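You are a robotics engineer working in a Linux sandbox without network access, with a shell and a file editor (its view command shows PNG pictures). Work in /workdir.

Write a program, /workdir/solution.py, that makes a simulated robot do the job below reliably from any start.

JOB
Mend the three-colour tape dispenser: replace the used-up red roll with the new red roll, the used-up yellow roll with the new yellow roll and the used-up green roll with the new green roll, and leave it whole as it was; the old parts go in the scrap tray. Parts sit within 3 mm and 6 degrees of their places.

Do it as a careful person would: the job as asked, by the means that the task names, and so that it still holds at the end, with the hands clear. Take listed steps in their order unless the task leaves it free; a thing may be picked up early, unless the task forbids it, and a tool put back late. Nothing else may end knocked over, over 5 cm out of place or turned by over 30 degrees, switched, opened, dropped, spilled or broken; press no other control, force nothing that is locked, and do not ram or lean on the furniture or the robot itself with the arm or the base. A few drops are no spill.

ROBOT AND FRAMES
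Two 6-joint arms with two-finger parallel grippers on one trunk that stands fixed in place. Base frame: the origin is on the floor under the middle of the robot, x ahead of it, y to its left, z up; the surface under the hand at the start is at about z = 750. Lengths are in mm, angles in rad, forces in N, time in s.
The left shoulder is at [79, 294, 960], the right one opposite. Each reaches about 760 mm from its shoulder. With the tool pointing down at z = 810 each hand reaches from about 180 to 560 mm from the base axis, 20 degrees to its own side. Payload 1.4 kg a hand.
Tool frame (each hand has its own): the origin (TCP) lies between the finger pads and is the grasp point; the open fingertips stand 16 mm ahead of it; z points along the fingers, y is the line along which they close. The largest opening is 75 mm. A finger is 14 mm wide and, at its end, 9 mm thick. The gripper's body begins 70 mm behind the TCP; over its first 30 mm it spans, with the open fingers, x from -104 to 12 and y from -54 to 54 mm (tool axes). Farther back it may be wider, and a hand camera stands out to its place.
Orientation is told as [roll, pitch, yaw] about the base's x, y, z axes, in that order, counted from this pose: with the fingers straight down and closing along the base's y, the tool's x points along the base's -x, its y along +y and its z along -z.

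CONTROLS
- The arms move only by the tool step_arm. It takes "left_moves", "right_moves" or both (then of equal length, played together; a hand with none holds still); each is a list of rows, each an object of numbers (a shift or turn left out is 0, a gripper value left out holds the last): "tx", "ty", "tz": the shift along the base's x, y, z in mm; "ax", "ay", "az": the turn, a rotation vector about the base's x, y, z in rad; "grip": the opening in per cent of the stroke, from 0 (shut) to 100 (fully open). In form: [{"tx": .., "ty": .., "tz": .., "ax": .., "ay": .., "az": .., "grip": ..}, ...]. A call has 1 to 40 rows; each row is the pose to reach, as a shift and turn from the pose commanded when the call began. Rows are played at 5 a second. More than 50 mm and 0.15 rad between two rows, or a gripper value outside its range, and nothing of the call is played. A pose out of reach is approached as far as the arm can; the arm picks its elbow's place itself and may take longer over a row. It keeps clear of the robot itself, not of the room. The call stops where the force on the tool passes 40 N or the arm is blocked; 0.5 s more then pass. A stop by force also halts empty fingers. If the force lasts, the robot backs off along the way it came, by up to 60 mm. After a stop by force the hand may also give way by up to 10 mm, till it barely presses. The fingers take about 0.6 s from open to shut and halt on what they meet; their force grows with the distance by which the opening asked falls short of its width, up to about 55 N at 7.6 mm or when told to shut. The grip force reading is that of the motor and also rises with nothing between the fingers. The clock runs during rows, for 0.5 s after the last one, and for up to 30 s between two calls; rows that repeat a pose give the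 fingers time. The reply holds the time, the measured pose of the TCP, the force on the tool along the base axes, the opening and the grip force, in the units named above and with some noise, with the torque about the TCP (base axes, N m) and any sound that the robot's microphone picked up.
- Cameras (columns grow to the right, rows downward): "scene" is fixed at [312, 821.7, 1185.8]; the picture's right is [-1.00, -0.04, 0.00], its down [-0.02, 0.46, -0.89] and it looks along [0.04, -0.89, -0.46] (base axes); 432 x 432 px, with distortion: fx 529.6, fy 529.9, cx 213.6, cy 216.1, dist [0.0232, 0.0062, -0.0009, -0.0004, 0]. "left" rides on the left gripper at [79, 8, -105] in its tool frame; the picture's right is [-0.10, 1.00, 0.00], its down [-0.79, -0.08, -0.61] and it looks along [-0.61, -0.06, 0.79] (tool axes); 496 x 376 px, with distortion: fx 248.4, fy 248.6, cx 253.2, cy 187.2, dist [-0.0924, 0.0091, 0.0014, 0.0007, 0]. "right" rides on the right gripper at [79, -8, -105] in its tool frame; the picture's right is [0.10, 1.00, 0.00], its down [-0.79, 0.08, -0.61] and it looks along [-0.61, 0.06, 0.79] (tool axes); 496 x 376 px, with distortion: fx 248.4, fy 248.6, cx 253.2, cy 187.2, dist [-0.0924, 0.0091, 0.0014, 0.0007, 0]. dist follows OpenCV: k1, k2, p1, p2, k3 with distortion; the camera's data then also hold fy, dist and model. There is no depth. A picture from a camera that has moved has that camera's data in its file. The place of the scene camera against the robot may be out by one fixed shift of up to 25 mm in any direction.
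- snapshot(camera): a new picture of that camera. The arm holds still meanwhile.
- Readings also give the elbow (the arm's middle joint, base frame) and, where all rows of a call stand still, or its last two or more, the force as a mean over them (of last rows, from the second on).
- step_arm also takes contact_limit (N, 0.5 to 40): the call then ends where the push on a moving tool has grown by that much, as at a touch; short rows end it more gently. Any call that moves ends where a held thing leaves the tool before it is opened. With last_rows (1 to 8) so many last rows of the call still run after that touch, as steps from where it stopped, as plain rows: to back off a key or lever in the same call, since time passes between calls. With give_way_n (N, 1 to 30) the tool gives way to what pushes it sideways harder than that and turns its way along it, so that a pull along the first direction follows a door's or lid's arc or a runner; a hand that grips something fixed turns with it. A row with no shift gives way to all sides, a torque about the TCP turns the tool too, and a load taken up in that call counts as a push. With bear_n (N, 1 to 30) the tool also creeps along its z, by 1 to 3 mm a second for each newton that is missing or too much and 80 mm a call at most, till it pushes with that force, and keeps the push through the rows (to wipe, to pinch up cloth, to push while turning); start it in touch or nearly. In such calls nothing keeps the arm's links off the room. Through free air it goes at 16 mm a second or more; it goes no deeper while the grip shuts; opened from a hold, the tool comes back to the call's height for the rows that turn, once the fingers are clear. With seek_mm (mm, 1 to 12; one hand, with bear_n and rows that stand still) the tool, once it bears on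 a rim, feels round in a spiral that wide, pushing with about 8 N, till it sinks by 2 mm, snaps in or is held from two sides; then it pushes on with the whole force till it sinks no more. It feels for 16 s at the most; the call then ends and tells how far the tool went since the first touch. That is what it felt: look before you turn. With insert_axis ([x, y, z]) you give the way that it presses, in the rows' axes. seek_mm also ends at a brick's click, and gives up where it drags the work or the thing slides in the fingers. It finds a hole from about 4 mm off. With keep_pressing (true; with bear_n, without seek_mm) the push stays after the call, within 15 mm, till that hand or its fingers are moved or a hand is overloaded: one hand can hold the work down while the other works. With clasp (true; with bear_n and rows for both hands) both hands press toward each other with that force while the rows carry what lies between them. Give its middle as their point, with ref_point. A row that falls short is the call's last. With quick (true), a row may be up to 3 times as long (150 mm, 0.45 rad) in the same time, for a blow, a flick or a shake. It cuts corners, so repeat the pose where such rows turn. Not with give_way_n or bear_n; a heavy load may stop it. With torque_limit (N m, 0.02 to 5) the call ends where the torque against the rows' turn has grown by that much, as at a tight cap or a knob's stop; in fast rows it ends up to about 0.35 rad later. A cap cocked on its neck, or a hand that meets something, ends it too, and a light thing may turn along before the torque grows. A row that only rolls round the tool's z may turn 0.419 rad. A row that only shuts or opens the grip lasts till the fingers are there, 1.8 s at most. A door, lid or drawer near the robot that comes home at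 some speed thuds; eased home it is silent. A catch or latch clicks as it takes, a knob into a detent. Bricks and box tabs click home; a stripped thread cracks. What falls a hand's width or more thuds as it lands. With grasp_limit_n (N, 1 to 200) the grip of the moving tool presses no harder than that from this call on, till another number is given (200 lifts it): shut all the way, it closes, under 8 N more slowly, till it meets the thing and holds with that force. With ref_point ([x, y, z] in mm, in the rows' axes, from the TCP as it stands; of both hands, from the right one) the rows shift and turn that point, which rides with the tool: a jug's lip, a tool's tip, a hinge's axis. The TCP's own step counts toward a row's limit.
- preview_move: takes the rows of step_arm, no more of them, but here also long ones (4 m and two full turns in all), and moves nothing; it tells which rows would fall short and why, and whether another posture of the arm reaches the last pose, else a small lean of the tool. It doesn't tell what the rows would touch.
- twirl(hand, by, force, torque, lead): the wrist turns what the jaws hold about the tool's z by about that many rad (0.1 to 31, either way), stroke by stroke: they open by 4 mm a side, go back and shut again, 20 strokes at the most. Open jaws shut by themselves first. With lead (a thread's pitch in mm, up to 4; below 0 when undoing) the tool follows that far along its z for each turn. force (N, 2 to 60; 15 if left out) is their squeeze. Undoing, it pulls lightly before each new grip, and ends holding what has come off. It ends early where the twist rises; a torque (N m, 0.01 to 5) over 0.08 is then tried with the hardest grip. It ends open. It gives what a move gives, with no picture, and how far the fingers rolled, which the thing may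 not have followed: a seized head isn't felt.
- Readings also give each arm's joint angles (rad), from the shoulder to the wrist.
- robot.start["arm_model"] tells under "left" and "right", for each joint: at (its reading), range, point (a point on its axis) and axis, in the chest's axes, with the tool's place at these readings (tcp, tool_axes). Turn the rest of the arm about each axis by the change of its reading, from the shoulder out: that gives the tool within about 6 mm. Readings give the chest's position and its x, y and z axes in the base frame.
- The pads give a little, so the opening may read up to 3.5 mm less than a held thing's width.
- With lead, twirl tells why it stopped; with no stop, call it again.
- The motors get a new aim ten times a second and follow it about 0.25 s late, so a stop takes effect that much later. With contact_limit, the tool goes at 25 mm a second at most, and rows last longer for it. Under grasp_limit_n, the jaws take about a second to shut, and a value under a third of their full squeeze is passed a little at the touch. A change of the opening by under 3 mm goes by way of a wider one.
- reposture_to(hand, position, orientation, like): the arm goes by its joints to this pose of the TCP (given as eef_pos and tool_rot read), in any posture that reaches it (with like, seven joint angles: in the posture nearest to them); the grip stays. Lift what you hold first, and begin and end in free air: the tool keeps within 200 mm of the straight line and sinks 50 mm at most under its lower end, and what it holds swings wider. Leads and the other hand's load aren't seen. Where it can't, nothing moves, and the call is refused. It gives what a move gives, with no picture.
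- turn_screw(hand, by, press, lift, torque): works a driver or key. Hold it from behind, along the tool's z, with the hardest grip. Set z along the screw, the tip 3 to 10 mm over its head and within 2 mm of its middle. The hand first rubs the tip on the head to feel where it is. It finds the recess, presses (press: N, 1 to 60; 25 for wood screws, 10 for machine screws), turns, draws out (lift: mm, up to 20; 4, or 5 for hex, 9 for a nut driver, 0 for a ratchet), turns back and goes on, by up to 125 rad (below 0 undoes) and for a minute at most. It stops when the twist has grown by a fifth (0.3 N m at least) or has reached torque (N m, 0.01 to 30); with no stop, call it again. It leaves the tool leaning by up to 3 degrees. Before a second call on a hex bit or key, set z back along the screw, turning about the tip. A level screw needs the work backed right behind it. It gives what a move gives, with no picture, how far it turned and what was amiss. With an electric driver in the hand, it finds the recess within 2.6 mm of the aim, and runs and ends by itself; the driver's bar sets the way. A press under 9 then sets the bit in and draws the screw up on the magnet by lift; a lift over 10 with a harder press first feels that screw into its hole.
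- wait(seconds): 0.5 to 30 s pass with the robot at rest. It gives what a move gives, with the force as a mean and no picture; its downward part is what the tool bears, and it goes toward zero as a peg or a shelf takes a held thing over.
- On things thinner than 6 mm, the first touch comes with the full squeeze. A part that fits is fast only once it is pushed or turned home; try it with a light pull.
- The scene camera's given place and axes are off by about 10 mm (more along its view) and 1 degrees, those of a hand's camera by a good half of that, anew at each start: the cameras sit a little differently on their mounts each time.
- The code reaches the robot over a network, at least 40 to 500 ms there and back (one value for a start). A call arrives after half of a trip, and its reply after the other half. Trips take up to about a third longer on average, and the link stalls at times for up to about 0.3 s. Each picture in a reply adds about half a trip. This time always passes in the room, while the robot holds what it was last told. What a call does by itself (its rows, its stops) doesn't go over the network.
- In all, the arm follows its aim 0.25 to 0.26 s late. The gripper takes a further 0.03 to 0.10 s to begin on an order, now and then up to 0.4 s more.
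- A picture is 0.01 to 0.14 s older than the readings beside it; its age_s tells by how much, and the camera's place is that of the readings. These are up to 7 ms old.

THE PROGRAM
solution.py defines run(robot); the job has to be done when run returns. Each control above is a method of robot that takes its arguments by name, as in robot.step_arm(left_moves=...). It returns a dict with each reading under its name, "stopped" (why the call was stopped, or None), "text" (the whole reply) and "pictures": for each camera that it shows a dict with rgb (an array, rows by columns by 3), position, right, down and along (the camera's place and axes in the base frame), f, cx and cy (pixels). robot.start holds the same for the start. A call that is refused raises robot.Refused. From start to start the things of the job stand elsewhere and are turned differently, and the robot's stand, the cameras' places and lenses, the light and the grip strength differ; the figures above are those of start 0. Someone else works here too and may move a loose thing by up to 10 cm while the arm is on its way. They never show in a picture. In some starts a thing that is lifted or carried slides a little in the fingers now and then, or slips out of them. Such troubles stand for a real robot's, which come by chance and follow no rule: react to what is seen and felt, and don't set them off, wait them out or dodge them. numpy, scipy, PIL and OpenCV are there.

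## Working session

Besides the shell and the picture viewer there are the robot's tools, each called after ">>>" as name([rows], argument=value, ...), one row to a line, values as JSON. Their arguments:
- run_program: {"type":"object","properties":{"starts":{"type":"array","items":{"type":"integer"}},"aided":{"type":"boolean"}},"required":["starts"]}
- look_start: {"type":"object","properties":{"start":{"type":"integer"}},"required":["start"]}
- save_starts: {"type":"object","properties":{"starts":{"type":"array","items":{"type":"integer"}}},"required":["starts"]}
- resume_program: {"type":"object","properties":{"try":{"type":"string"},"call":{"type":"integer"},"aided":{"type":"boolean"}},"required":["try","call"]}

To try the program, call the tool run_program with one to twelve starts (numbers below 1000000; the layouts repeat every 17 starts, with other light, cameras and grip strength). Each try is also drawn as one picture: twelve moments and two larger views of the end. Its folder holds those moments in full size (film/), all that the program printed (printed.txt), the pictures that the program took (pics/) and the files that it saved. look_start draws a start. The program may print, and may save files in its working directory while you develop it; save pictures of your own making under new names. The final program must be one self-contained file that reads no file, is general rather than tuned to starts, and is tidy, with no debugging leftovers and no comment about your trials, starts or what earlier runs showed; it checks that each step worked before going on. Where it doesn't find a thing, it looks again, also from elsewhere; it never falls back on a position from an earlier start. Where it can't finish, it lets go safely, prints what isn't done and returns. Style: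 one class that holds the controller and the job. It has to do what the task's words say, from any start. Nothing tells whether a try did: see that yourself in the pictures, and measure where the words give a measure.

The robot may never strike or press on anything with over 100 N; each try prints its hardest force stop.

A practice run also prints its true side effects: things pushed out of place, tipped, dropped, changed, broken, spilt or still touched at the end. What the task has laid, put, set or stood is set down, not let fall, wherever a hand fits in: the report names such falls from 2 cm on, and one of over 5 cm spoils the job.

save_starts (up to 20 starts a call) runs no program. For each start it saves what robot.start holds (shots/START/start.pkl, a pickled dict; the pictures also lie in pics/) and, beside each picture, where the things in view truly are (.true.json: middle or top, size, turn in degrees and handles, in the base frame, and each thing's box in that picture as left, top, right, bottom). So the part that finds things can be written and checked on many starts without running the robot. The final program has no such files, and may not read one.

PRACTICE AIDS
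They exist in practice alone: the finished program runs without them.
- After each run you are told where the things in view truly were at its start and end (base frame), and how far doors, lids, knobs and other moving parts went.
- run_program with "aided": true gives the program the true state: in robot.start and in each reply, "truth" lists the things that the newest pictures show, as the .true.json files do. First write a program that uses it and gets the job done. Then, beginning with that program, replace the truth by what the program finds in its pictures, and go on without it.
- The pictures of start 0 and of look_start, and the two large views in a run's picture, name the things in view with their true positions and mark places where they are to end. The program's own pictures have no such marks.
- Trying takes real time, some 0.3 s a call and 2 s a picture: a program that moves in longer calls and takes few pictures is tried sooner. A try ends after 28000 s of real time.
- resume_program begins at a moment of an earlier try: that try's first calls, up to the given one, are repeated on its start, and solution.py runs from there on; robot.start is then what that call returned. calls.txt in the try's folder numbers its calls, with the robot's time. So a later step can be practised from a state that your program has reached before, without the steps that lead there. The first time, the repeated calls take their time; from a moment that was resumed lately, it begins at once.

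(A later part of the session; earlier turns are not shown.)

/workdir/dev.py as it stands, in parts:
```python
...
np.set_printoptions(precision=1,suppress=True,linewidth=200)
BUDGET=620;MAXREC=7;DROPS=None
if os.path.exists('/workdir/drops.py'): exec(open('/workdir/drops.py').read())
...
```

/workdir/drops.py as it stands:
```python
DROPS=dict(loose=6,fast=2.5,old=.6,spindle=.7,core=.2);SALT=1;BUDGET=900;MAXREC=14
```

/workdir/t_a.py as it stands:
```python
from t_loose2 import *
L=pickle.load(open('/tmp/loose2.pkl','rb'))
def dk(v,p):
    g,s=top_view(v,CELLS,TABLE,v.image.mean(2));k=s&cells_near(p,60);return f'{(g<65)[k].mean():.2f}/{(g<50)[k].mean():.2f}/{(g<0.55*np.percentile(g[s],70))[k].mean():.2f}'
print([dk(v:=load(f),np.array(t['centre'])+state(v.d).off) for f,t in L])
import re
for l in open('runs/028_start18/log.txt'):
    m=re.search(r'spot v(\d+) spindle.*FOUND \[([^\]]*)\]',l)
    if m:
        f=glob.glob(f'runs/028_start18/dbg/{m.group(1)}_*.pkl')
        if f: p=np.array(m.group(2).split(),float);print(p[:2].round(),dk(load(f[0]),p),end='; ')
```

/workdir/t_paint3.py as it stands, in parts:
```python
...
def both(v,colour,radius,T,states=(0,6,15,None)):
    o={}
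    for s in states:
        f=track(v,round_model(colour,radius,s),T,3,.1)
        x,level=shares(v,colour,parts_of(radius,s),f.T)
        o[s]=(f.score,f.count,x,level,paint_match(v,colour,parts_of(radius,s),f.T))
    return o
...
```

```bash
cd /workdir; mv drops.py drops.off; sed -i 's/^BUDGET=620;MAXREC=7/BUDGET=900;MAXREC=12/' dev.py; python3 -c "import dev"; sed -i 's/paint_match(v,/paint_match(v,/' t_a.py
```

```text
(no output)
```

>>> run_program(starts=[102,103,104,105,106,107,108,109,110,111,112,113], aided=true)

```text
start 102: the program ran to its end; ended at 736 s after 378 calls; force stops 0; side effects: none; picture: runs/029_start102/film.png
truly, at the start (base frame, mm): three-colour tape dispenser middle [370.0, 90.0, 778.0], turned -143.0 degrees; ribbed spindle middle [427.0, 104.0, 795.0], turned -147.0 degrees; ribbed spindle middle [384.0, 72.0, 795.0], turned -147.0 degrees; ribbed spindle middle [341.0, 39.0, 795.0], turned -147.0 degrees; red roll middle [572.0, -43.0, 759.0], turned -55.0 degrees; yellow roll middle [265.0, -298.0, 759.0], turned 68.0 degrees; green roll middle [370.0, -93.0, 759.0], turned 177.0 degrees; used-up red roll middle [427.0, 104.0, 795.0], turned 38.0 degrees; used-up yellow roll middle [384.0, 72.0, 795.0], turned 38.0 degrees; used-up green roll middle [341.0, 39.0, 795.0], turned 38.0 degrees; scrap top [471.0, 338.0, 754.0], turned -86.0 degrees; scrap tray middle [471.0, 338.0, 762.0], turned -86.0 degrees; supply tray middle [471.0, -228.0, 756.0], turned -95.0 degrees; tape spindle middle [622.0, 37.0, 787.0], turned 90.0 degrees; empty tape core middle [622.0, 33.0, 787.0], turned 100.0 degrees; tape dispenser middle [612.0, 37.0, 776.0], turned -90.0 degrees
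truly, at the end (base frame, mm): three-colour tape dispenser middle [370.0, 90.0, 778.0], turned -143.0 degrees; ribbed spindle middle [428.0, 105.0, 795.0], turned 127.0 degrees; ribbed spindle middle [385.0, 72.0, 795.0], turned 127.0 degrees; ribbed spindle middle [342.0, 40.0, 795.0], turned 127.0 degrees; red roll middle [428.0, 105.0, 795.0], turned -53.0 degrees; yellow roll middle [385.0, 72.0, 795.0], turned -53.0 degrees; green roll middle [342.0, 40.0, 795.0], turned -53.0 degrees; used-up red roll middle [521.0, 347.0, 771.0], turned -86.0 degrees; used-up yellow roll middle [420.0, 340.0, 771.0], turned -86.0 degrees; used-up green roll middle [472.0, 335.0, 771.0], turned 94.0 degrees; scrap top [471.0, 338.0, 754.0], turned -86.0 degrees; scrap tray middle [471.0, 338.0, 762.0], turned -86.0 degrees; supply tray middle [471.0, -228.0, 756.0], turned -95.0 degrees; stapler arm middle [331.0, -701.0, 791.0], turned to -0.0 degrees (shut 0.0, open 9.0); stapler middle [330.0, -700.0, 766.0], turned -20.0 degrees; front right aerial middle [670.0, 403.0, 820.0], turned to -16.2 degrees (shut 0.0, open -75.0)
truly, parts that move: front right aerial turns from 0 (shut) to -75 (open) degrees: -16.2 at the start, -16.2 to -16.2 on the way, -16.2 at the end; tape end slides from 0 (shut) to 90 (open) mm: 0 at the start, 0 to 0 on the way, 0 at the end; stapler arm turns from 0 (shut) to 9 (open) degrees: -0 at the start, -0 to -0 on the way, -0 at the end; right aerial turns from 0 (shut) to -75 (open) degrees: -5.1 at the start, -5.1 to -5.1 on the way, -5.1 at the end

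start 103: the program ran to its end; ended at 831 s after 428 calls; force stops 0; side effects: none; picture: runs/029_start103/film.png
truly, at the start (base frame, mm): three-colour tape dispenser middle [326.0, -95.0, 778.0], turned -81.0 degrees; ribbed spindle middle [341.0, -38.0, 795.0], turned -86.0 degrees; ribbed spindle middle [349.0, -92.0, 795.0], turned -86.0 degrees; ribbed spindle middle [357.0, -145.0, 795.0], turned -86.0 degrees; red roll middle [493.0, -200.0, 759.0], turned 99.0 degrees; yellow roll middle [347.0, -333.0, 763.0], turned -116.0 degrees; green roll middle [370.0, -428.0, 759.0], turned -16.0 degrees; used-up red roll middle [341.0, -38.0, 795.0], turned 99.0 degrees; used-up yellow roll middle [349.0, -92.0, 795.0], turned 99.0 degrees; used-up green roll middle [357.0, -145.0, 795.0], turned 99.0 degrees; scrap top [422.0, 154.0, 754.0], turned -120.0 degrees; supply tray middle [349.0, -346.0, 756.0], turned -90.0 degrees; scrap tray middle [422.0, 154.0, 762.0], turned -120.0 degrees; clear tape roll middle [551.0, -272.0, 756.0], turned -90.0 degrees; empty tape core middle [572.0, -117.0, 787.0], turned 100.0 degrees; tape dispenser middle [562.0, -113.0, 776.0], turned -90.0 degrees
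truly, at the end (base frame, mm): three-colour tape dispenser middle [327.0, -95.0, 778.0], turned -81.0 degrees; ribbed spindle middle [341.0, -38.0, 795.0], turned -171.0 degrees; ribbed spindle middle [349.0, -91.0, 795.0], turned -171.0 degrees; ribbed spindle middle [357.0, -145.0, 795.0], turned -171.0 degrees; red roll middle [341.0, -38.0, 795.0], turned 9.0 degrees; yellow roll middle [349.0, -91.0, 795.0], turned -171.0 degrees; green roll middle [357.0, -145.0, 795.0], turned -170.0 degrees; used-up red roll middle [467.0, 133.0, 771.0], turned -120.0 degrees; used-up yellow roll middle [380.0, 185.0, 771.0], turned -120.0 degrees; used-up green roll middle [423.0, 150.0, 771.0], turned 60.0 degrees; scrap top [422.0, 154.0, 754.0], turned -120.0 degrees; supply tray middle [349.0, -346.0, 756.0], turned -90.0 degrees; scrap tray middle [422.0, 154.0, 762.0], turned -120.0 degrees; clear tape roll middle [551.0, -272.0, 756.0], turned -90.0 degrees; front right aerial middle [620.0, 253.0, 820.0], turned to -16.2 degrees (shut 0.0, open -75.0); sticky note middle [690.0, 365.0, 814.0], turned -88.0 degrees
truly, parts that move: front right aerial turns from 0 (shut) to -75 (open) degrees: -16.2 at the start, -16.2 to -16.2 on the way, -16.2 at the end; right aerial turns from 0 (shut) to -75 (open) degrees: -5.1 at the start, -5.1 to -5.1 on the way, -5.1 at the end; tape end slides from 0 (shut) to 90 (open) mm: 0 at the start, 0 to 0 on the way, 0 at the end; pairing button slides from 0 (shut) to 2 (open) mm: -0 at the start, -0 to -0 on the way, -0 at the end; wi-fi button slides from 0 (shut) to 2 (open) mm: -0 at the start, -0 to -0 on the way, -0 at the end

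start 104: the program ran to its end; ended at 756 s after 426 calls; force stops 0; side effects: none; picture: runs/029_start104/film.png
truly, at the start (base frame, mm): three-colour tape dispenser middle [349.0, 109.0, 778.0], turned -35.0 degrees; ribbed spindle middle [318.0, 159.0, 795.0], turned -40.0 degrees; ribbed spindle middle [362.0, 128.0, 795.0], turned -40.0 degrees; ribbed spindle middle [406.0, 96.0, 795.0], turned -40.0 degrees; red roll middle [395.0, -140.0, 763.0], turned -90.0 degrees; yellow roll middle [318.0, -145.0, 763.0], turned 103.0 degrees; green roll middle [354.0, -259.0, 759.0], turned 147.0 degrees; used-up red roll middle [318.0, 159.0, 795.0], turned 146.0 degrees; used-up yellow roll middle [362.0, 128.0, 795.0], turned 146.0 degrees; used-up green roll middle [406.0, 96.0, 795.0], turned 146.0 degrees; scrap top [486.0, 330.0, 754.0], turned -102.0 degrees; supply tray middle [395.0, -140.0, 756.0], turned -90.0 degrees; scrap tray middle [486.0, 330.0, 762.0], turned -102.0 degrees; tape spindle middle [622.0, 87.0, 787.0], turned 90.0 degrees; empty tape core middle [622.0, 83.0, 787.0], turned 100.0 degrees; tape dispenser middle [612.0, 87.0, 776.0], turned -90.0 degrees
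truly, at the end (base frame, mm): three-colour tape dispenser middle [349.0, 109.0, 778.0], turned -35.0 degrees; ribbed spindle middle [318.0, 158.0, 795.0], turned -125.0 degrees; ribbed spindle middle [362.0, 128.0, 795.0], turned -125.0 degrees; ribbed spindle middle [407.0, 96.0, 795.0], turned -125.0 degrees; red roll middle [318.0, 158.0, 795.0], turned -125.0 degrees; yellow roll middle [362.0, 128.0, 795.0], turned -125.0 degrees; green roll middle [407.0, 96.0, 795.0], turned 55.0 degrees; used-up red roll middle [535.0, 317.0, 771.0], turned 79.0 degrees; used-up yellow roll middle [438.0, 346.0, 771.0], turned -102.0 degrees; used-up green roll middle [487.0, 328.0, 771.0], turned 79.0 degrees; scrap top [486.0, 330.0, 754.0], turned -102.0 degrees; scrap tray middle [486.0, 330.0, 762.0], turned -102.0 degrees; stapler arm middle [331.0, -651.0, 791.0], turned to -0.0 degrees (shut 0.0, open 9.0); stapler middle [330.0, -650.0, 766.0], turned -20.0 degrees; supply tray middle [395.0, -141.0, 756.0], turned -90.0 degrees; highlighter middle [490.0, -650.0, 759.0], turned -10.0 degrees
truly, parts that move: front right aerial turns from 0 (shut) to -75 (open) degrees: -16.2 at the start, -16.2 to -16.2 on the way, -16.2 at the end; stapler arm turns from 0 (shut) to 9 (open) degrees: -0 at the start, -0 to -0 on the way, -0 at the end; tape end slides from 0 (shut) to 90 (open) mm: 0 at the start, 0 to 0 on the way, 0 at the end; right aerial turns from 0 (shut) to -75 (open) degrees: -5.1 at the start, -5.1 to -5.1 on the way, -5.1 at the end

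start 105: the program ran to its end; ended at 835 s after 423 calls; force stops 0; side effects: none; picture: runs/029_start105/film.png
truly, at the start (base frame, mm): three-colour tape dispenser middle [313.0, 83.0, 778.0], turned -93.0 degrees; ribbed spindle middle [339.0, 136.0, 795.0], turned -97.0 degrees; ribbed spindle middle [336.0, 82.0, 795.0], turned -97.0 degrees; ribbed spindle middle [334.0, 28.0, 795.0], turned -97.0 degrees; red roll middle [336.0, -65.0, 759.0], turned -174.0 degrees; yellow roll middle [541.0, 126.0, 759.0], turned 168.0 degrees; green roll middle [465.0, -294.0, 759.0], turned -32.0 degrees; used-up red roll middle [339.0, 136.0, 795.0], turned 88.0 degrees; used-up yellow roll middle [336.0, 82.0, 795.0], turned 88.0 degrees; used-up green roll middle [334.0, 28.0, 795.0], turned 88.0 degrees; scrap top [401.0, 344.0, 754.0], turned -95.0 degrees; scrap tray middle [401.0, 344.0, 762.0], turned -95.0 degrees; supply tray middle [395.0, -190.0, 756.0], turned -90.0 degrees; tape spindle middle [622.0, 37.0, 787.0], turned 90.0 degrees; empty tape core middle [622.0, 33.0, 787.0], turned 100.0 degrees; tape dispenser middle [612.0, 37.0, 776.0], turned -90.0 degrees
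truly, at the end (base frame, mm): three-colour tape dispenser middle [313.0, 83.0, 778.0], turned -93.0 degrees; ribbed spindle middle [339.0, 136.0, 795.0], turned 177.0 degrees; ribbed spindle middle [337.0, 82.0, 795.0], turned 177.0 degrees; ribbed spindle middle [334.0, 28.0, 795.0], turned 177.0 degrees; red roll middle [339.0, 136.0, 795.0], turned -3.0 degrees; yellow roll middle [337.0, 82.0, 795.0], turned -3.0 degrees; green roll middle [334.0, 28.0, 795.0], turned 177.0 degrees; used-up red roll middle [456.0, 337.0, 771.0], turned 85.0 degrees; used-up yellow roll middle [368.0, 344.0, 771.0], turned 84.0 degrees; used-up green roll middle [418.0, 349.0, 771.0], turned -95.0 degrees; scrap top [401.0, 344.0, 754.0], turned -95.0 degrees; scrap tray middle [401.0, 344.0, 762.0], turned -95.0 degrees; supply tray middle [395.0, -190.0, 756.0], turned -90.0 degrees; stapler arm middle [331.0, -701.0, 791.0], turned to -0.0 degrees (shut 0.0, open 9.0); stapler middle [330.0, -700.0, 766.0], turned -20.0 degrees; front right aerial middle [670.0, 403.0, 820.0], turned to -16.2 degrees (shut 0.0, open -75.0)
truly, parts that move: front right aerial turns from 0 (shut) to -75 (open) degrees: -16.2 at the start, -16.2 to -16.2 on the way, -16.2 at the end; stapler arm turns from 0 (shut) to 9 (open) degrees: -0 at the start, -0 to -0 on the way, -0 at the end; tape end slides from 0 (shut) to 90 (open) mm: 0 at the start, 0 to 0 on the way, 0 at the end; right aerial turns from 0 (shut) to -75 (open) degrees: -5.1 at the start, -5.1 to -5.1 on the way, -5.1 at the end

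start 106: the program ran to its end; ended at 810 s after 444 calls; force stops 0; side effects: none; picture: runs/029_start106/film.png
truly, at the start (base frame, mm): three-colour tape dispenser middle [434.0, 32.0, 778.0], turned -83.0 degrees; ribbed spindle middle [450.0, 88.0, 795.0], turned -87.0 degrees; ribbed spindle middle [457.0, 35.0, 795.0], turned -87.0 degrees; ribbed spindle middle [464.0, -19.0, 795.0], turned -87.0 degrees; red roll middle [499.0, -121.0, 759.0], turned -4.0 degrees; yellow roll middle [331.0, -157.0, 759.0], turned -103.0 degrees; green roll middle [377.0, -328.0, 759.0], turned -12.0 degrees; used-up red roll middle [450.0, 88.0, 795.0], turned 98.0 degrees; used-up yellow roll middle [457.0, 35.0, 795.0], turned 98.0 degrees; used-up green roll middle [464.0, -19.0, 795.0], turned 98.0 degrees; scrap top [367.0, 261.0, 754.0], turned -108.0 degrees; scrap tray middle [367.0, 261.0, 762.0], turned -108.0 degrees; supply tray middle [395.0, -240.0, 756.0], turned -90.0 degrees; tape spindle middle [622.0, -13.0, 787.0], turned 90.0 degrees; empty tape core middle [622.0, -17.0, 787.0], turned 100.0 degrees; tape dispenser middle [612.0, -13.0, 776.0], turned -90.0 degrees
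truly, at the end (base frame, mm): three-colour tape dispenser middle [434.0, 32.0, 778.0], turned -83.0 degrees; ribbed spindle middle [450.0, 89.0, 795.0], turned -173.0 degrees; ribbed spindle middle [457.0, 35.0, 795.0], turned 7.0 degrees; ribbed spindle middle [464.0, -20.0, 795.0], turned -173.0 degrees; red roll middle [450.0, 89.0, 795.0], turned -173.0 degrees; yellow roll middle [457.0, 35.0, 795.0], turned 7.0 degrees; green roll middle [464.0, -20.0, 795.0], turned -173.0 degrees; used-up red roll middle [414.0, 241.0, 771.0], turned 72.0 degrees; used-up yellow roll middle [344.0, 269.0, 771.0], turned 72.0 degrees; used-up green roll middle [325.0, 305.0, 771.0], turned 27.0 degrees; scrap top [364.0, 261.0, 754.0], turned -107.0 degrees; scrap tray middle [364.0, 261.0, 762.0], turned -107.0 degrees; supply tray middle [395.0, -240.0, 756.0], turned -90.0 degrees; stapler arm middle [331.0, -751.0, 791.0], turned to -0.0 degrees (shut 0.0, open 9.0); stapler middle [330.0, -750.0, 766.0], turned -20.0 degrees
truly, parts that move: front right aerial turns from 0 (shut) to -75 (open) degrees: -16.2 at the start, -16.2 to -16.2 on the way, -16.2 at the end; stapler arm turns from 0 (shut) to 9 (open) degrees: -0 at the start, -0 to -0 on the way, -0 at the end; tape end slides from 0 (shut) to 90 (open) mm: 0 at the start, 0 to 0 on the way, 0 at the end
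a place is out of the right arm's reach

start 107: the program ran to its end; ended at 686 s after 394 calls; force stops 0; side effects: none; picture: runs/029_start107/film.png
truly, at the start (base frame, mm): three-colour tape dispenser middle [371.0, 147.0, 778.0], turned -145.0 degrees; ribbed spindle middle [429.0, 159.0, 795.0], turned -150.0 degrees; ribbed spindle middle [384.0, 128.0, 795.0], turned -150.0 degrees; ribbed spindle middle [340.0, 98.0, 795.0], turned -150.0 degrees; red roll middle [308.0, -262.0, 759.0], turned 74.0 degrees; yellow roll middle [492.0, -243.0, 759.0], turned -88.0 degrees; green roll middle [360.0, -116.0, 763.0], turned -103.0 degrees; used-up red roll middle [429.0, 159.0, 795.0], turned 35.0 degrees; used-up yellow roll middle [384.0, 128.0, 795.0], turned 35.0 degrees; used-up green roll middle [340.0, 98.0, 795.0], turned 35.0 degrees; scrap top [356.0, 364.0, 754.0], turned -102.0 degrees; supply tray middle [407.0, -135.0, 756.0], turned -88.0 degrees; scrap tray middle [356.0, 364.0, 762.0], turned -102.0 degrees; clear tape roll middle [601.0, -72.0, 756.0], turned -90.0 degrees; tape spindle middle [622.0, 87.0, 787.0], turned 90.0 degrees
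truly, at the end (base frame, mm): three-colour tape dispenser middle [371.0, 147.0, 778.0], turned -145.0 degrees; ribbed spindle middle [429.0, 159.0, 795.0], turned 124.0 degrees; ribbed spindle middle [383.0, 128.0, 795.0], turned 124.0 degrees; ribbed spindle middle [339.0, 97.0, 795.0], turned 125.0 degrees; red roll middle [429.0, 159.0, 795.0], turned -56.0 degrees; yellow roll middle [383.0, 128.0, 795.0], turned 124.0 degrees; green roll middle [339.0, 97.0, 795.0], turned -55.0 degrees; used-up red roll middle [407.0, 359.0, 771.0], turned -102.0 degrees; used-up yellow roll middle [343.0, 401.0, 771.0], turned -57.0 degrees; used-up green roll middle [321.0, 347.0, 771.0], turned -12.0 degrees; scrap top [356.0, 364.0, 754.0], turned -102.0 degrees; scrap tray middle [356.0, 364.0, 762.0], turned -102.0 degrees; stapler arm middle [331.0, -651.0, 791.0], turned to -0.0 degrees (shut 0.0, open 9.0); stapler middle [330.0, -650.0, 766.0], turned -20.0 degrees; supply tray middle [407.0, -135.0, 756.0], turned -88.0 degrees; highlighter middle [490.0, -650.0, 759.0], turned -10.0 degrees
truly, parts that move: front right aerial turns from 0 (shut) to -75 (open) degrees: -16.2 at the start, -16.2 to -16.2 on the way, -16.2 at the end; stapler arm turns from 0 (shut) to 9 (open) degrees: -0 at the start, -0 to -0 on the way, -0 at the end; tape end slides from 0 (shut) to 90 (open) mm: 0 at the start, 0 to 0 on the way, 0 at the end

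start 108: the program ran to its end; ended at 722 s after 411 calls; force stops 0; side effects: none; picture: runs/029_start108/film.png
truly, at the start (base frame, mm): three-colour tape dispenser middle [322.0, -61.0, 778.0], turned -74.0 degrees; ribbed spindle middle [329.0, -2.0, 795.0], turned -78.0 degrees; ribbed spindle middle [344.0, -54.0, 795.0], turned -78.0 degrees; ribbed spindle middle [359.0, -106.0, 795.0], turned -78.0 degrees; red roll middle [186.0, -455.0, 759.0], turned 172.0 degrees; yellow roll middle [328.0, -231.0, 759.0], turned -40.0 degrees; green roll middle [429.0, -230.0, 759.0], turned 2.0 degrees; used-up red roll middle [329.0, -2.0, 795.0], turned 107.0 degrees; used-up yellow roll middle [344.0, -54.0, 795.0], turned 107.0 degrees; used-up green roll middle [359.0, -106.0, 795.0], turned 107.0 degrees; scrap top [355.0, 173.0, 754.0], turned -81.0 degrees; supply tray middle [295.0, -340.0, 756.0], turned -90.0 degrees; scrap tray middle [355.0, 173.0, 762.0], turned -81.0 degrees; clear tape roll middle [501.0, -272.0, 756.0], turned -90.0 degrees; empty tape core middle [522.0, -117.0, 787.0], turned 100.0 degrees; tape spindle middle [522.0, -113.0, 787.0], turned 90.0 degrees
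truly, at the end (base frame, mm): three-colour tape dispenser middle [325.0, -54.0, 778.0], turned -71.0 degrees; ribbed spindle middle [329.0, 5.0, 795.0], turned -161.0 degrees; ribbed spindle middle [347.0, -46.0, 795.0], turned -161.0 degrees; ribbed spindle middle [364.0, -99.0, 795.0], turned -161.0 degrees; red roll middle [329.0, 5.0, 795.0], turned 19.0 degrees; yellow roll middle [347.0, -46.0, 795.0], turned -161.0 degrees; green roll middle [364.0, -99.0, 795.0], turned -161.0 degrees; used-up red roll middle [406.0, 183.0, 771.0], turned -81.0 degrees; used-up yellow roll middle [337.0, 144.0, 771.0], turned -126.0 degrees; used-up green roll middle [321.0, 193.0, 771.0], turned -170.0 degrees; scrap top [355.0, 173.0, 754.0], turned -81.0 degrees; supply tray middle [295.0, -340.0, 756.0], turned -90.0 degrees; scrap tray middle [355.0, 173.0, 762.0], turned -81.0 degrees; clear tape roll middle [501.0, -272.0, 756.0], turned -90.0 degrees; front right aerial middle [570.0, 253.0, 820.0], turned to -16.2 degrees (shut 0.0, open -75.0); empty tape core middle [522.0, -117.0, 787.0], turned 2.0 degrees
truly, parts that move: front right aerial turns from 0 (shut) to -75 (open) degrees: -16.2 at the start, -16.2 to -16.2 on the way, -16.2 at the end; tape end slides from 0 (shut) to 90 (open) mm: 0 at the start, 0 to 0 on the way, 0 at the end; stapler arm turns from 0 (shut) to 9 (open) degrees: -0 at the start, -0 to -0 on the way, -0 at the end; right aerial turns from 0 (shut) to -75 (open) degrees: -5.1 at the start, -5.1 to -5.1 on the way, -5.1 at the end; pairing button slides from 0 (shut) to 2 (open) mm: -0 at the start, -0 to -0 on the way, -0 at the end; front left aerial turns from 0 (shut) to 75 (open) degrees: 63.7 at the start, 63.7 to 63.7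 on the way, 63.7 at the end

start 109: the program ran to its end; ended at 728 s after 420 calls; force stops 0; side effects: none; picture: runs/029_start109/film.png
truly, at the start (base frame, mm): three-colour tape dispenser middle [435.0, 107.0, 778.0], turned -131.0 degrees; ribbed spindle middle [488.0, 133.0, 795.0], turned -135.0 degrees; ribbed spindle middle [453.0, 92.0, 795.0], turned -135.0 degrees; ribbed spindle middle [417.0, 51.0, 795.0], turned -135.0 degrees; red roll middle [486.0, -102.0, 763.0], turned -160.0 degrees; yellow roll middle [393.0, -76.0, 763.0], turned 178.0 degrees; green roll middle [313.0, -188.0, 759.0], turned 158.0 degrees; used-up red roll middle [488.0, 133.0, 795.0], turned 50.0 degrees; used-up yellow roll middle [453.0, 92.0, 795.0], turned 50.0 degrees; used-up green roll middle [417.0, 51.0, 795.0], turned 50.0 degrees; scrap top [497.0, 326.0, 754.0], turned -79.0 degrees; supply tray middle [445.0, -90.0, 756.0], turned -90.0 degrees; scrap tray middle [497.0, 326.0, 762.0], turned -79.0 degrees; tape spindle middle [672.0, 137.0, 787.0], turned 90.0 degrees; empty tape core middle [672.0, 133.0, 787.0], turned 100.0 degrees; tape dispenser middle [662.0, 137.0, 776.0], turned -90.0 degrees
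truly, at the end (base frame, mm): three-colour tape dispenser middle [435.0, 107.0, 778.0], turned -131.0 degrees; ribbed spindle middle [487.0, 132.0, 795.0], turned 139.0 degrees; ribbed spindle middle [452.0, 92.0, 795.0], turned -41.0 degrees; ribbed spindle middle [417.0, 50.0, 795.0], turned 139.0 degrees; red roll middle [487.0, 132.0, 795.0], turned -42.0 degrees; yellow roll middle [452.0, 92.0, 795.0], turned 139.0 degrees; green roll middle [417.0, 50.0, 795.0], turned 139.0 degrees; used-up red roll middle [547.0, 342.0, 771.0], turned -80.0 degrees; used-up yellow roll middle [447.0, 314.0, 771.0], turned 101.0 degrees; used-up green roll middle [497.0, 332.0, 771.0], turned -80.0 degrees; scrap top [497.0, 326.0, 754.0], turned -79.0 degrees; stapler arm middle [381.0, -601.0, 791.0], turned to -0.0 degrees (shut 0.0, open 9.0); scrap tray middle [497.0, 326.0, 762.0], turned -79.0 degrees; stapler middle [380.0, -600.0, 766.0], turned -20.0 degrees; highlighter middle [540.0, -600.0, 759.0], turned -10.0 degrees; supply tray middle [445.0, -90.0, 756.0], turned -90.0 degrees
truly, parts that move: stapler arm turns from 0 (shut) to 9 (open) degrees: -0 at the start, -0 to -0 on the way, -0 at the end; tape end slides from 0 (shut) to 90 (open) mm: 0 at the start, 0 to 0 on the way, 0 at the end; front right aerial turns from 0 (shut) to -75 (open) degrees: -16.2 at the start, -16.2 to -16.2 on the way, -16.2 at the end

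start 110: the program ran to its end; ended at 830 s after 408 calls; force stops 0; side effects: none; picture: runs/029_start110/film.png
truly, at the start (base frame, mm): three-colour tape dispenser middle [368.0, -16.0, 778.0], turned -83.0 degrees; ribbed spindle middle [385.0, 41.0, 795.0], turned -88.0 degrees; ribbed spindle middle [391.0, -13.0, 795.0], turned -88.0 degrees; ribbed spindle middle [397.0, -67.0, 795.0], turned -88.0 degrees; red roll middle [509.0, -103.0, 759.0], turned 161.0 degrees; yellow roll middle [281.0, -198.0, 759.0], turned -76.0 degrees; green roll middle [294.0, -375.0, 759.0], turned -82.0 degrees; used-up red roll middle [385.0, 41.0, 795.0], turned 97.0 degrees; used-up yellow roll middle [391.0, -13.0, 795.0], turned 97.0 degrees; used-up green roll middle [397.0, -67.0, 795.0], turned 97.0 degrees; scrap top [381.0, 207.0, 754.0], turned -98.0 degrees; supply tray middle [395.0, -290.0, 756.0], turned -90.0 degrees; scrap tray middle [381.0, 207.0, 762.0], turned -98.0 degrees; clear tape roll middle [601.0, -222.0, 756.0], turned -90.0 degrees; empty tape core middle [622.0, -67.0, 787.0], turned 100.0 degrees; tape spindle middle [622.0, -63.0, 787.0], turned 90.0 degrees
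truly, at the end (base frame, mm): three-colour tape dispenser middle [368.0, -16.0, 778.0], turned -83.0 degrees; ribbed spindle middle [384.0, 42.0, 795.0], turned -174.0 degrees; ribbed spindle middle [390.0, -12.0, 795.0], turned -174.0 degrees; ribbed spindle middle [397.0, -66.0, 795.0], turned 8.0 degrees; red roll middle [384.0, 42.0, 795.0], turned 7.0 degrees; yellow roll middle [390.0, -12.0, 795.0], turned -174.0 degrees; green roll middle [397.0, -66.0, 795.0], turned -172.0 degrees; used-up red roll middle [431.0, 195.0, 771.0], turned 82.0 degrees; used-up yellow roll middle [358.0, 207.0, 771.0], turned 82.0 degrees; used-up green roll middle [336.0, 240.0, 771.0], turned -143.0 degrees; scrap top [380.0, 207.0, 754.0], turned -98.0 degrees; supply tray middle [395.0, -290.0, 756.0], turned -90.0 degrees; scrap tray middle [380.0, 207.0, 762.0], turned -98.0 degrees; front right aerial middle [670.0, 303.0, 820.0], turned to -16.2 degrees (shut 0.0, open -75.0); tape end middle [577.0, -221.0, 756.0], slid to 0.0 (shut 0.0, open 90.0); clear tape roll middle [601.0, -222.0, 756.0], turned -90.0 degrees
truly, parts that move: front right aerial turns from 0 (shut) to -75 (open) degrees: -16.2 at the start, -16.2 to -16.2 on the way, -16.2 at the end; tape end slides from 0 (shut) to 90 (open) mm: 0 at the start, 0 to 0 on the way, 0 at the end; stapler arm turns from 0 (shut) to 9 (open) degrees: -0 at the start, -0 to -0 on the way, -0 at the end; right aerial turns from 0 (shut) to -75 (open) degrees: -5.1 at the start, -5.1 to -5.1 on the way, -5.1 at the end

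start 111: the program ran to its end; ended at 834 s after 453 calls; force stops 0; side effects: none; picture: runs/029_start111/film.png
truly, at the start (base frame, mm): three-colour tape dispenser middle [451.0, 85.0, 778.0], turned -84.0 degrees; ribbed spindle middle [468.0, 142.0, 795.0], turned -89.0 degrees; ribbed spindle middle [474.0, 88.0, 795.0], turned -89.0 degrees; ribbed spindle middle [479.0, 34.0, 795.0], turned -89.0 degrees; red roll middle [539.0, -361.0, 759.0], turned -7.0 degrees; yellow roll middle [406.0, -114.0, 759.0], turned -170.0 degrees; green roll middle [624.0, -100.0, 759.0], turned 116.0 degrees; used-up red roll middle [468.0, 142.0, 795.0], turned 97.0 degrees; used-up yellow roll middle [474.0, 88.0, 795.0], turned 97.0 degrees; used-up green roll middle [479.0, 34.0, 795.0], turned 97.0 degrees; scrap top [459.0, 300.0, 754.0], turned -59.0 degrees; scrap tray middle [459.0, 300.0, 762.0], turned -59.0 degrees; supply tray middle [495.0, -240.0, 756.0], turned -90.0 degrees; stapler arm middle [431.0, -751.0, 791.0], turned to -0.0 degrees (shut 0.0, open 9.0); stapler middle [430.0, -750.0, 766.0], turned -20.0 degrees
truly, at the end (base frame, mm): three-colour tape dispenser middle [451.0, 86.0, 778.0], turned -84.0 degrees; ribbed spindle middle [468.0, 143.0, 795.0], turned -174.0 degrees; ribbed spindle middle [473.0, 89.0, 795.0], turned -174.0 degrees; ribbed spindle middle [479.0, 35.0, 795.0], turned -175.0 degrees; red roll middle [468.0, 143.0, 795.0], turned -174.0 degrees; yellow roll middle [473.0, 89.0, 795.0], turned 6.0 degrees; green roll middle [479.0, 35.0, 795.0], turned 5.0 degrees; used-up red roll middle [506.0, 329.0, 771.0], turned -59.0 degrees; used-up yellow roll middle [418.0, 273.0, 771.0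], turned 121.0 degrees; used-up green roll middle [476.0, 276.0, 771.0], turned 76.0 degrees; scrap top [459.0, 300.0, 754.0], turned -59.0 degrees; scrap tray middle [459.0, 300.0, 762.0], turned -59.0 degrees; supply tray middle [495.0, -240.0, 756.0], turned -90.0 degrees; stapler arm middle [431.0, -751.0, 791.0], turned to -0.0 degrees (shut 0.0, open 9.0)
truly, parts that move: stapler arm turns from 0 (shut) to 9 (open) degrees: -0 at the start, -0 to -0 on the way, -0 at the end; tape end slides from 0 (shut) to 90 (open) mm: 0 at the start, 0 to 0 on the way, 0 at the end; front right aerial turns from 0 (shut) to -75 (open) degrees: -16.2 at the start, -16.2 to -16.2 on the way, -16.2 at the end; right aerial turns from 0 (shut) to -75 (open) degrees: -5.1 at the start, -5.1 to -5.1 on the way, -5.1 at the end; router power button slides from 0 (shut) to 2 (open) mm: -0 at the start, -0 to -0 on the way, -0 at the end

start 112: the program ran to its end; ended at 707 s after 411 calls; force stops 0; side effects: none; picture: runs/029_start112/film.png
truly, at the start (base frame, mm): three-colour tape dispenser middle [360.0, -169.0, 778.0], turned -98.0 degrees; ribbed spindle middle [390.0, -119.0, 795.0], turned -103.0 degrees; ribbed spindle middle [382.0, -173.0, 795.0], turned -103.0 degrees; ribbed spindle middle [374.0, -226.0, 795.0], turned -103.0 degrees; red roll middle [222.0, -45.0, 759.0], turned -178.0 degrees; yellow roll middle [189.0, -434.0, 759.0], turned 168.0 degrees; green roll middle [439.0, -454.0, 759.0], turned 72.0 degrees; used-up red roll middle [390.0, -119.0, 795.0], turned 82.0 degrees; used-up yellow roll middle [382.0, -173.0, 795.0], turned 82.0 degrees; used-up green roll middle [374.0, -226.0, 795.0], turned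 82.0 degrees; scrap top [245.0, 114.0, 754.0], turned -112.0 degrees; supply tray middle [295.0, -340.0, 756.0], turned -90.0 degrees; scrap tray middle [245.0, 114.0, 762.0], turned -112.0 degrees; clear tape roll middle [501.0, -272.0, 756.0], turned -90.0 degrees; tape spindle middle [522.0, -113.0, 787.0], turned 90.0 degrees; empty tape core middle [522.0, -117.0, 787.0], turned 100.0 degrees
truly, at the end (base frame, mm): three-colour tape dispenser middle [360.0, -169.0, 778.0], turned -98.0 degrees; ribbed spindle middle [390.0, -120.0, 795.0], turned -8.0 degrees; ribbed spindle middle [382.0, -173.0, 795.0], turned -9.0 degrees; ribbed spindle middle [374.0, -227.0, 795.0], turned -7.0 degrees; red roll middle [390.0, -120.0, 795.0], turned -8.0 degrees; yellow roll middle [382.0, -173.0, 795.0], turned -9.0 degrees; green roll middle [374.0, -227.0, 795.0], turned 173.0 degrees; used-up red roll middle [282.0, 135.0, 771.0], turned -30.0 degrees; used-up yellow roll middle [258.0, 84.0, 771.0], turned -23.0 degrees; used-up green roll middle [220.0, 129.0, 771.0], turned -158.0 degrees; scrap top [249.0, 116.0, 754.0], turned -112.0 degrees; supply tray middle [295.0, -340.0, 756.0], turned -90.0 degrees; clear tape roll middle [501.0, -272.0, 756.0], turned -90.0 degrees; front right aerial middle [570.0, 253.0, 820.0], turned to -16.2 degrees (shut 0.0, open -75.0); network plug middle [576.0, 329.0, 779.0], turned -99.0 degrees; scrap tray middle [249.0, 116.0, 762.0], turned -112.0 degrees
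truly, parts that move: tape end slides from 0 (shut) to 90 (open) mm: 0 at the start, 0 to 0 on the way, 0 at the end; front right aerial turns from 0 (shut) to -75 (open) degrees: -16.2 at the start, -16.2 to -16.2 on the way, -16.2 at the end; pairing button slides from 0 (shut) to 2 (open) mm: -0 at the start, -0 to -0 on the way, -0 at the end; right aerial turns from 0 (shut) to -75 (open) degrees: -5.1 at the start, -5.1 to -5.1 on the way, -5.1 at the end; router power button slides from 0 (shut) to 2 (open) mm: -0 at the start, -0 to -0 on the way, -0 at the end

start 113: the program ran to its end; ended at 750 s after 409 calls; force stops 0; side effects: none; picture: runs/029_start113/film.png
truly, at the start (base frame, mm): three-colour tape dispenser middle [475.0, 83.0, 778.0], turned -84.0 degrees; ribbed spindle middle [492.0, 139.0, 795.0], turned -89.0 degrees; ribbed spindle middle [498.0, 85.0, 795.0], turned -89.0 degrees; ribbed spindle middle [503.0, 32.0, 795.0], turned -89.0 degrees; red roll middle [403.0, -249.0, 763.0], turned -120.0 degrees; yellow roll middle [625.0, -92.0, 759.0], turned -85.0 degrees; green roll middle [409.0, -80.0, 759.0], turned -165.0 degrees; used-up red roll middle [492.0, 139.0, 795.0], turned 96.0 degrees; used-up yellow roll middle [498.0, 85.0, 795.0], turned 96.0 degrees; used-up green roll middle [503.0, 32.0, 795.0], turned 96.0 degrees; scrap top [444.0, 344.0, 754.0], turned -53.0 degrees; scrap tray middle [444.0, 344.0, 762.0], turned -53.0 degrees; supply tray middle [476.0, -233.0, 756.0], turned -93.0 degrees
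truly, at the end (base frame, mm): three-colour tape dispenser middle [475.0, 83.0, 778.0], turned -84.0 degrees; ribbed spindle middle [492.0, 140.0, 795.0], turned -174.0 degrees; ribbed spindle middle [497.0, 86.0, 795.0], turned 6.0 degrees; ribbed spindle middle [503.0, 32.0, 795.0], turned 6.0 degrees; red roll middle [492.0, 140.0, 795.0], turned 6.0 degrees; yellow roll middle [497.0, 86.0, 795.0], turned -174.0 degrees; green roll middle [503.0, 32.0, 795.0], turned 6.0 degrees; used-up red roll middle [489.0, 373.0, 771.0], turned 127.0 degrees; used-up yellow roll middle [408.0, 312.0, 771.0], turned 127.0 degrees; used-up green roll middle [431.0, 363.0, 771.0], turned 82.0 degrees; scrap top [444.0, 344.0, 754.0], turned -53.0 degrees; scrap tray middle [444.0, 344.0, 762.0], turned -53.0 degrees; supply tray middle [476.0, -233.0, 756.0], turned -93.0 degrees; stapler arm middle [431.0, -701.0, 791.0], turned to -0.0 degrees (shut 0.0, open 9.0); stapler middle [430.0, -700.0, 766.0], turned -20.0 degrees
truly, parts that move: stapler arm turns from 0 (shut) to 9 (open) degrees: -0 at the start, -0 to -0 on the way, -0 at the end; tape end slides from 0 (shut) to 90 (open) mm: 0 at the start, 0 to 0 on the way, 0 at the end; front right aerial turns from 0 (shut) to -75 (open) degrees: -16.2 at the start, -16.2 to -16.2 on the way, -16.2 at the end; right aerial turns from 0 (shut) to -75 (open) degrees: -5.1 at the start, -5.1 to -5.1 on the way, -5.1 at the end; router power button slides from 0 (shut) to 2 (open) mm: -0 at the start, -0 to -0 on the way, -0 at the end
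```

```bash
cd /workdir; ./S 29 14 | grep -v "set_aside" | cut -c1-165; ./H 29:108 "three-colour tape dispenser" 1.5; ./H 29:112 "scrap tray" 1.5;./H 29:106 "scrap tray" 1.5
```

```text
029_start102 ['[378 t736] DONE', '[378 t736] cpu 184.026461561'] collar +++ inspect ['0.95 0.3mm 2.8deg', '0.96 0.5mm 2.2deg', '0.94 0.8mm 2.0deg']
   search new yellow roll    |[154 t322] == search new yellow roll
   search new yellow roll    |[156 t324] spot v156 new yellow roll FOUND [ 274.8 -298.1 758.8] ax[ 1 2 100] sp None 1.00/136 paint 0.99
   scrap yellow              |[187 t396] measure v187 0.00/0 [521.4 352.2 770. ] ax[100 8 -2] off [0. 0. 0.] 0.0deg
   pick right new yellow roll|[211 t431] state v211 new yellow roll 15.0->15.0 0.75/121 paint 0.79 (was 0.75 0.79)
   pick right new yellow roll|[211 t431] spot v211 new yellow roll FOUND [ 274. -298.4 762. ] ax[ 2 6 100] sp 15.0 0.77/122 paint 0.77
029_start103 ['[428 t830] DONE', '[428 t830] cpu 179.241566497'] collar +++ inspect ['0.95 1.1mm 2.3deg', '0.95 1.2mm 2.6deg', '0.93 0.7mm 2.5deg']
   meet right                |[110 t257] measure v110 0.00/0 [330. 28.8 900.4] ax[-41 -24 88] off [ 0. 0. -0.] 0.0deg
   pick left used-up yellow r|[175 t372] settle right 0 calls err [4.3 0.8 6.3] 0.9deg True
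   scrap yellow              |[204 t440] measure v204 0.00/0 [463.5 142.7 769.9] ax[-88 47 2] off [ 0. -0. 0.] 0.0deg
   pick right new green roll |[292 t590] state v292 new green roll None->None 0.77/151 paint 0.77 (was 0.77 0.77)
   pick right new green roll |[292 t590] spot v292 new green roll FOUND [ 375.3 -424.1 761.2] ax[ 1 2 100] sp None 0.77/150 paint 0.76
   meet right                |[384 t759] measure v384 0.00/0 [399.3 27.6 899.9] ax[-35 -34 87] off [ 0. 0. -0.] 0.0deg
029_start104 ['[426 t756] DONE', '[426 t756] cpu 192.659445438'] collar -+++ inspect ['0.96 0.9mm 3.1deg', '0.97 1.5mm 3.6deg', '0.83 2.1mm 3.3deg']
   meet right                |[118 t244] measure v118 0.00/0 [401.4 -57.4 902.6] ax[-41 -24 88] off [ 0. 0. -0.] 0.0deg
   meet right                |[127 t254] held new red roll 0.56/84 [-1.8 0. 4.9] ax[ 97 -1 -24] was [-3.1 0. 10.7] ax[ 96 0 -27] w 52.9 sp 0
   pick right new yellow roll|[165 t323] state v165 new yellow roll None->None 0.76/148 paint 0.75 (was 0.76 0.75)
   pick right new yellow roll|[165 t323] spot v165 new yellow roll FOUND [ 320.5 -144.8 762.1] ax[ -1 -1 100] sp None 0.77/151 paint 0.75
   pick right new yellow roll|[172 t333] state v172 new yellow roll None->None 0.58/96 paint 0.64 (was 0.58 0.64)
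   scrap yellow              |[212 t411] measure v212 0.00/0 [544. 312.5 772.4] ax[-98 21 1] off [ 0. -0. 0.] 0.0deg
   meet right                |[254 t475] measure v254 0.00/0 [331. -55.7 901.1] ax[-40 -25 88] off [ 0. 0. -0.] 0.0deg
   meet right                |[262 t485] held new yellow roll 0.62/95 [-0.4 -0. 3.6] ax[ 97 1 -26] was [-1.3 0. 11.5] ax[ 96 0 -28] w 52.9 sp 0
   meet right                |[379 t679] held new green roll 0.55/80 [-1.7 0. 9.1] ax[-23 0 -97] was [-1.8 0.1 8.8] ax[-21 0 -98] w 52.8 sp 0
   meet right                |[384 t690] measure v384 0.00/0 [330.5 -55.8 900.5] ax[-43 -24 87] off [ 0. 0. -0.] 0.0deg
   meet right                |[392 t699] held new green roll 0.59/86 [-1.2 -0. 6.3] ax[ 97 -3 -25] was [-2.5 0. 12.2] ax[ 96 0 -28] w 52.6 sp 0
029_start105 ['[423 t834] DONE', '[423 t834] cpu 180.448579247'] collar +++ inspect ['0.97 1.0mm 1.9deg', '0.96 0.8mm 1.9deg', '0.94 0.8mm 2.1deg']
   scrap yellow              |[204 t441] measure v204 0.93/67 [420.2 353. 747.5] ax[100 -7 -1] off [18.4 -2.6 -2.7] 0.7deg
   scrap yellow              |[204 t441] measure v204 0.00/0 [475.7 345.5 768.3] ax[-100 7 3] off [ 0. -0. 0.] 0.0deg
   scrap green               |[343 t696] measure v343 0.97/65 [458.7 343.4 769.2] ax[-99 9 9] off [-16.5 2.6 0.3] 3.1deg
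   meet right                |[381 t764] measure v381 0.00/0 [398.8 20.5 903. ] ax[-33 -34 88] off [ 0. 0. -0.] 0.0deg
   seat green                |[405 t809] settle left 0 calls err [-4.3 -0.5 5.7] 1.4deg True
029_start106 ['[444 t810] DONE', '[444 t810] cpu 201.213082157'] collar +++ inspect ['0.95 1.5mm 2.9deg', '0.92 1.1mm 2.6deg', '0.91 0.8mm 3.0deg']
   meet right                |[114 t247] measure v114 0.00/0 [329.2 103.6 902.3] ax[-22 -42 88] off [ 0. 0. -0.] 0.0deg
   seat red                  |[138 t291] settle left 0 calls err [-0.9 -1.1 7.1] 1.1deg True
   meet left                 |[188 t376] RECOVER a place is out of the right arm's reach
   scrap yellow              |[226 t457] settle right 0 calls err [3. 0.3 6.7] 0.8deg True
   scrap yellow              |[229 t463] measure v229 0.00/0 [415.9 252.4 772.4] ax[-96 29 2] off [ 0. -0. 0.] 0.0deg
   pick right new yellow roll|[260 t504] state v260 new yellow roll 0->3 0.79/103 paint 0.94 (was 0.66 0.94)
   meet right                |[267 t522] measure v267 0.00/0 [327.1 105.4 903.6] ax[-24 -42 88] off [ 0. 0. -0.] 0.0deg
   pick right new green roll |[311 t592] state v311 new green roll None->None 0.79/156 paint 0.73 (was 0.79 0.73)
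   pick right new green roll |[311 t592] spot v311 new green roll none [ 389.5 -316.6 763.6] ax[ -1 1 100] sp None 0.80/156 paint 0.69
029_start107 ['[394 t686] DONE', '[394 t686] cpu 184.37535291400002'] collar +++ inspect ['0.98 0.5mm 3.0deg', '1.00 1.7mm 2.6deg', '0.97 1.6mm 2.8deg']
   meet left                 |[35 t93] state v35 used-up red roll 0->0 0.72/90 paint 0.75 (was 0.72 0.75)
   pick right new yellow roll|[133 t261] state v133 new yellow roll None->None 0.85/165 paint 0.78 (was 0.85 0.78)
   pick right new yellow roll|[133 t261] spot v133 new yellow roll FOUND [ 493.1 -250.8 761.2] ax[ 0 1 100] sp None 0.81/158 paint 0.75
   pick left used-up green ro|[294 t515] state v294 used-up green roll 0->0 0.66/83 paint 0.79 (was 0.66 0.79)
   meet left                 |[296 t524] state v296 used-up green roll 0->0 0.74/92 paint 0.79 (was 0.74 0.79)
   scrap green               |[315 t563] measure v315 0.00/0 [351.6 396. 776.3] ax[84 55 -1] off [3.2 1.6 3.4] 0.9deg
   meet right                |[348 t611] state v348 new green roll 0->0 0.59/85 paint 0.77 (was 0.59 0.77)
029_start108 ['[411 t722] DONE', '[411 t722] cpu 191.586713399'] collar +++ inspect ['0.98 1.2mm 3.0deg', '0.95 1.2mm 3.1deg', '0.91 1.7mm 3.6deg']
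   search new red roll       |[24 t57] == search new red roll
   search new red roll       |[26 t77] spot v26 new red roll none None
   search new red roll       |[28 t79] spot v28 new red roll none None
   search new red roll       |[30 t82] spot v30 new red roll none None
   search new red roll       |[32 t86] spot v32 new red roll none None
   search new red roll       |[34 t88] spot v34 new red roll none None
   search new red roll       |[36 t93] spot v36 new red roll FOUND [ 190.7 -457.9 759.6] ax[ 1 -2 100] sp None 0.88/144 paint 0.98
   put_down right            |[61 t144] approach right to 1 err [ 1.6 -0.5 5.2] q3 1.22
   meet right                |[135 t270] measure v135 0.00/0 [400. 29.1 903.8] ax[-34 -34 88] off [ 0. 0. -0.] 0.0deg
   meet right                |[243 t454] measure v243 0.00/0 [401.1 28.9 898.8] ax[-33 -34 88] off [ 0. 0. -0.] 0.0deg
   inspect new yellow roll   |[283 t511] settle left 0 calls err [ 4.4 -3. 4.6] 0.6deg True
029_start109 ['[420 t728] DONE', '[420 t728] cpu 179.752892622'] collar +++ inspect ['0.97 1.1mm 2.1deg', '0.99 1.1mm 2.3deg', '0.97 0.9mm 2.0deg']
   seat red                  |[142 t280] settle left 0 calls err [ 0.8 -6.5 4.7] 1.4deg True
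   pick right new yellow roll|[172 t322] state v172 new yellow roll None->None 0.89/145 paint 0.79 (was 0.89 0.79)
   meet left                 |[193 t361] state v193 used-up yellow roll 0->0 0.73/90 paint 0.77 (was 0.73 0.77)
   scrap yellow              |[210 t398] measure v210 0.00/0 [552.2 334.9 769.4] ax[99 17 -2] off [0. 0. 0.] 0.0deg
   meet right                |[378 t667] approach left to 26 err [-0.4 -1.8 4.4] q3 1.88
   seat green                |[412 t718] approach left to 14 err [-1.5 1.1 -4.4] q3 1.41
029_start110 ['[408 t830] DONE', '[408 t830] cpu 183.12193949800002'] collar +++ inspect ['0.93 1.7mm 2.3deg', '0.97 2.0mm 2.7deg', '0.95 1.0mm 2.9deg']
   pick left used-up yellow r|[157 t352] settle left 0 calls err [3.9 0.6 9.1] 1.2deg True
   scrap yellow              |[188 t423] measure v188 0.00/0 [422.1 210.6 773.5] ax[-99 11 1] off [ 0. -0. 0.] 0.0deg
   inspect new yellow roll   |[274 t575] settle left 0 calls err [ 6.2 -2.1 6.4] 0.7deg True
   meet right                |[359 t743] settle right 0 calls err [-0.2 -1.9 6.8] 0.5deg True
   meet right                |[365 t754] measure v365 0.00/0 [329.9 107.5 906.3] ax[-24 -42 87] off [ 0.7 -0.2 -0.1] 0.0deg
   seat green                |[388 t795] settle right 0 calls err [ 3.6 -0.7 6.1] 0.1deg True
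   seat green                |[390 t802] settle left 0 calls err [ 0.4 -2.4 7.9] 1.4deg True
   inspect new green roll    |[408 t830] settle left 0 calls err [ 5.5 -2.1 4.8] 0.7deg True
029_start111 ['[453 t834] DONE', '[453 t834] cpu 190.93996320300002'] collar +-++ inspect ['0.99 2.0mm 2.7deg', '0.94 1.4mm 2.2deg', '0.92 1.3mm 3.1deg']
   scrap red                 |[74 t193] settle left 0 calls err [ 1. -1.6 7.7] 0.9deg True
   meet right                |[116 t257] measure v116 0.00/0 [329.4 -50.9 908.5] ax[-41 -25 88] off [ 0. 0. -0.] 0.0deg
   put_down left             |[198 t405] approach left to 1 err [ 2.1 -2.9 3.2] q3 2.28
   scrap yellow              |[236 t475] measure v236 0.00/0 [494.5 335.9 771.7] ax[-85 -52 2] off [0. 0. 0.] 0.0deg
   meet right                |[277 t538] measure v277 0.00/0 [332.3 -52.5 905.8] ax[-41 -24 88] off [ 0. 0. -0.] 0.0deg
   meet right                |[411 t766] measure v411 0.00/0 [332.3 108.7 905.8] ax[-25 -41 88] off [ 0.3 -1.8 -1.5] 0.5deg
029_start112 ['[411 t707] DONE', '[411 t707] cpu 194.84302193300002'] collar  inspect ['0.97 2.8mm 3.2deg', '0.91 1.3mm 1.8deg', '0.95 1.0mm 2.4deg']
   share_work new red roll   |[22 t53] keeper right
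   meet left                 |[103 t217] settle left 0 calls err [ 3.1 -4. 5.3] 1.0deg True
   share_work new yellow roll|[151 t285] keeper right
   pick right used-up yellow |[170 t320] settle right 0 calls err [0.7 2.9 7.4] 1.1deg True
   seat yellow               |[262 t471] settle right 0 calls err [-0.6 4.8 5.1] 1.7deg True
   share_work new green roll |[280 t492] keeper right
   pick right used-up green r|[300 t523] settle right 0 calls err [1.8 1.9 8.1] 0.7deg True
   put_down right            |[331 t578] approach right to 1 err [-0.3 0.7 5. ] q3 1.28
   pick left new green roll  |[359 t617] state v359 new green roll 0->3 0.81/97 paint 0.88 (was 0.67 0.86)
   meet left                 |[376 t646] held new green roll 0.67/101 [-0.8 -0.2 14.6] ax[-94 1 35] was [-0.1 0. 8.3] ax[-92 0 39] w 51.6 sp 3
029_start113 ['[409 t750] DONE', '[409 t750] cpu 186.12203760600002'] collar +++ inspect ['0.97 1.4mm 2.4deg', '0.96 1.4mm 2.6deg', '0.89 1.0mm 2.2deg']
   meet right                |[120 t254] measure v120 0.00/0 [328.3 106.7 898.8] ax[-23 -41 88] off [ 0. 0. -0.] 0.0deg
   scrap yellow              |[213 t420] measure v213 0.00/0 [496.3 363. 770.3] ax[-82 -57 2] off [0. 0. 0.] 0.0deg
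   meet right                |[245 t471] settle right 0 calls err [ 4.3 -0.7 6.9] 0.6deg True
   meet right                |[251 t480] measure v251 0.00/0 [333.9 106.3 904.3] ax[-53 -53 66] off [ 0. 0. -0.] 0.0deg
   meet right                |[367 t681] measure v367 0.00/0 [333.6 105.9 900.6] ax[-52 -55 66] off [ 0. 0. -0.] 0.0deg
   meet right                |[375 t690] held new green roll 0.54/81 [-2.4 -0.1 7.9] ax[ 97 -1 -26] was [-2.3 -0. 10.7] ax[ 96 0 -28] w 53.0 sp 0
   seat green                |[401 t738] approach left to 14 err [ 1.5 -0.9 -4.7] q3 0.98
   inspect new green roll    |[409 t750] settle left 0 calls err [5.2 0.3 6.1] 0.6deg True
0..1 [322, -61, 778] -74.0 0 | 54..55 [325, -54, 778] -71.0 0 | 
0..2 [245, 114, 762] -112.0 0 | 331..332 [249, 116, 762] -112.0 0 | 
0..1 [367, 261, 762] -108.0 0 | 365..366 [364, 261, 762] -107.0 0 | 
```

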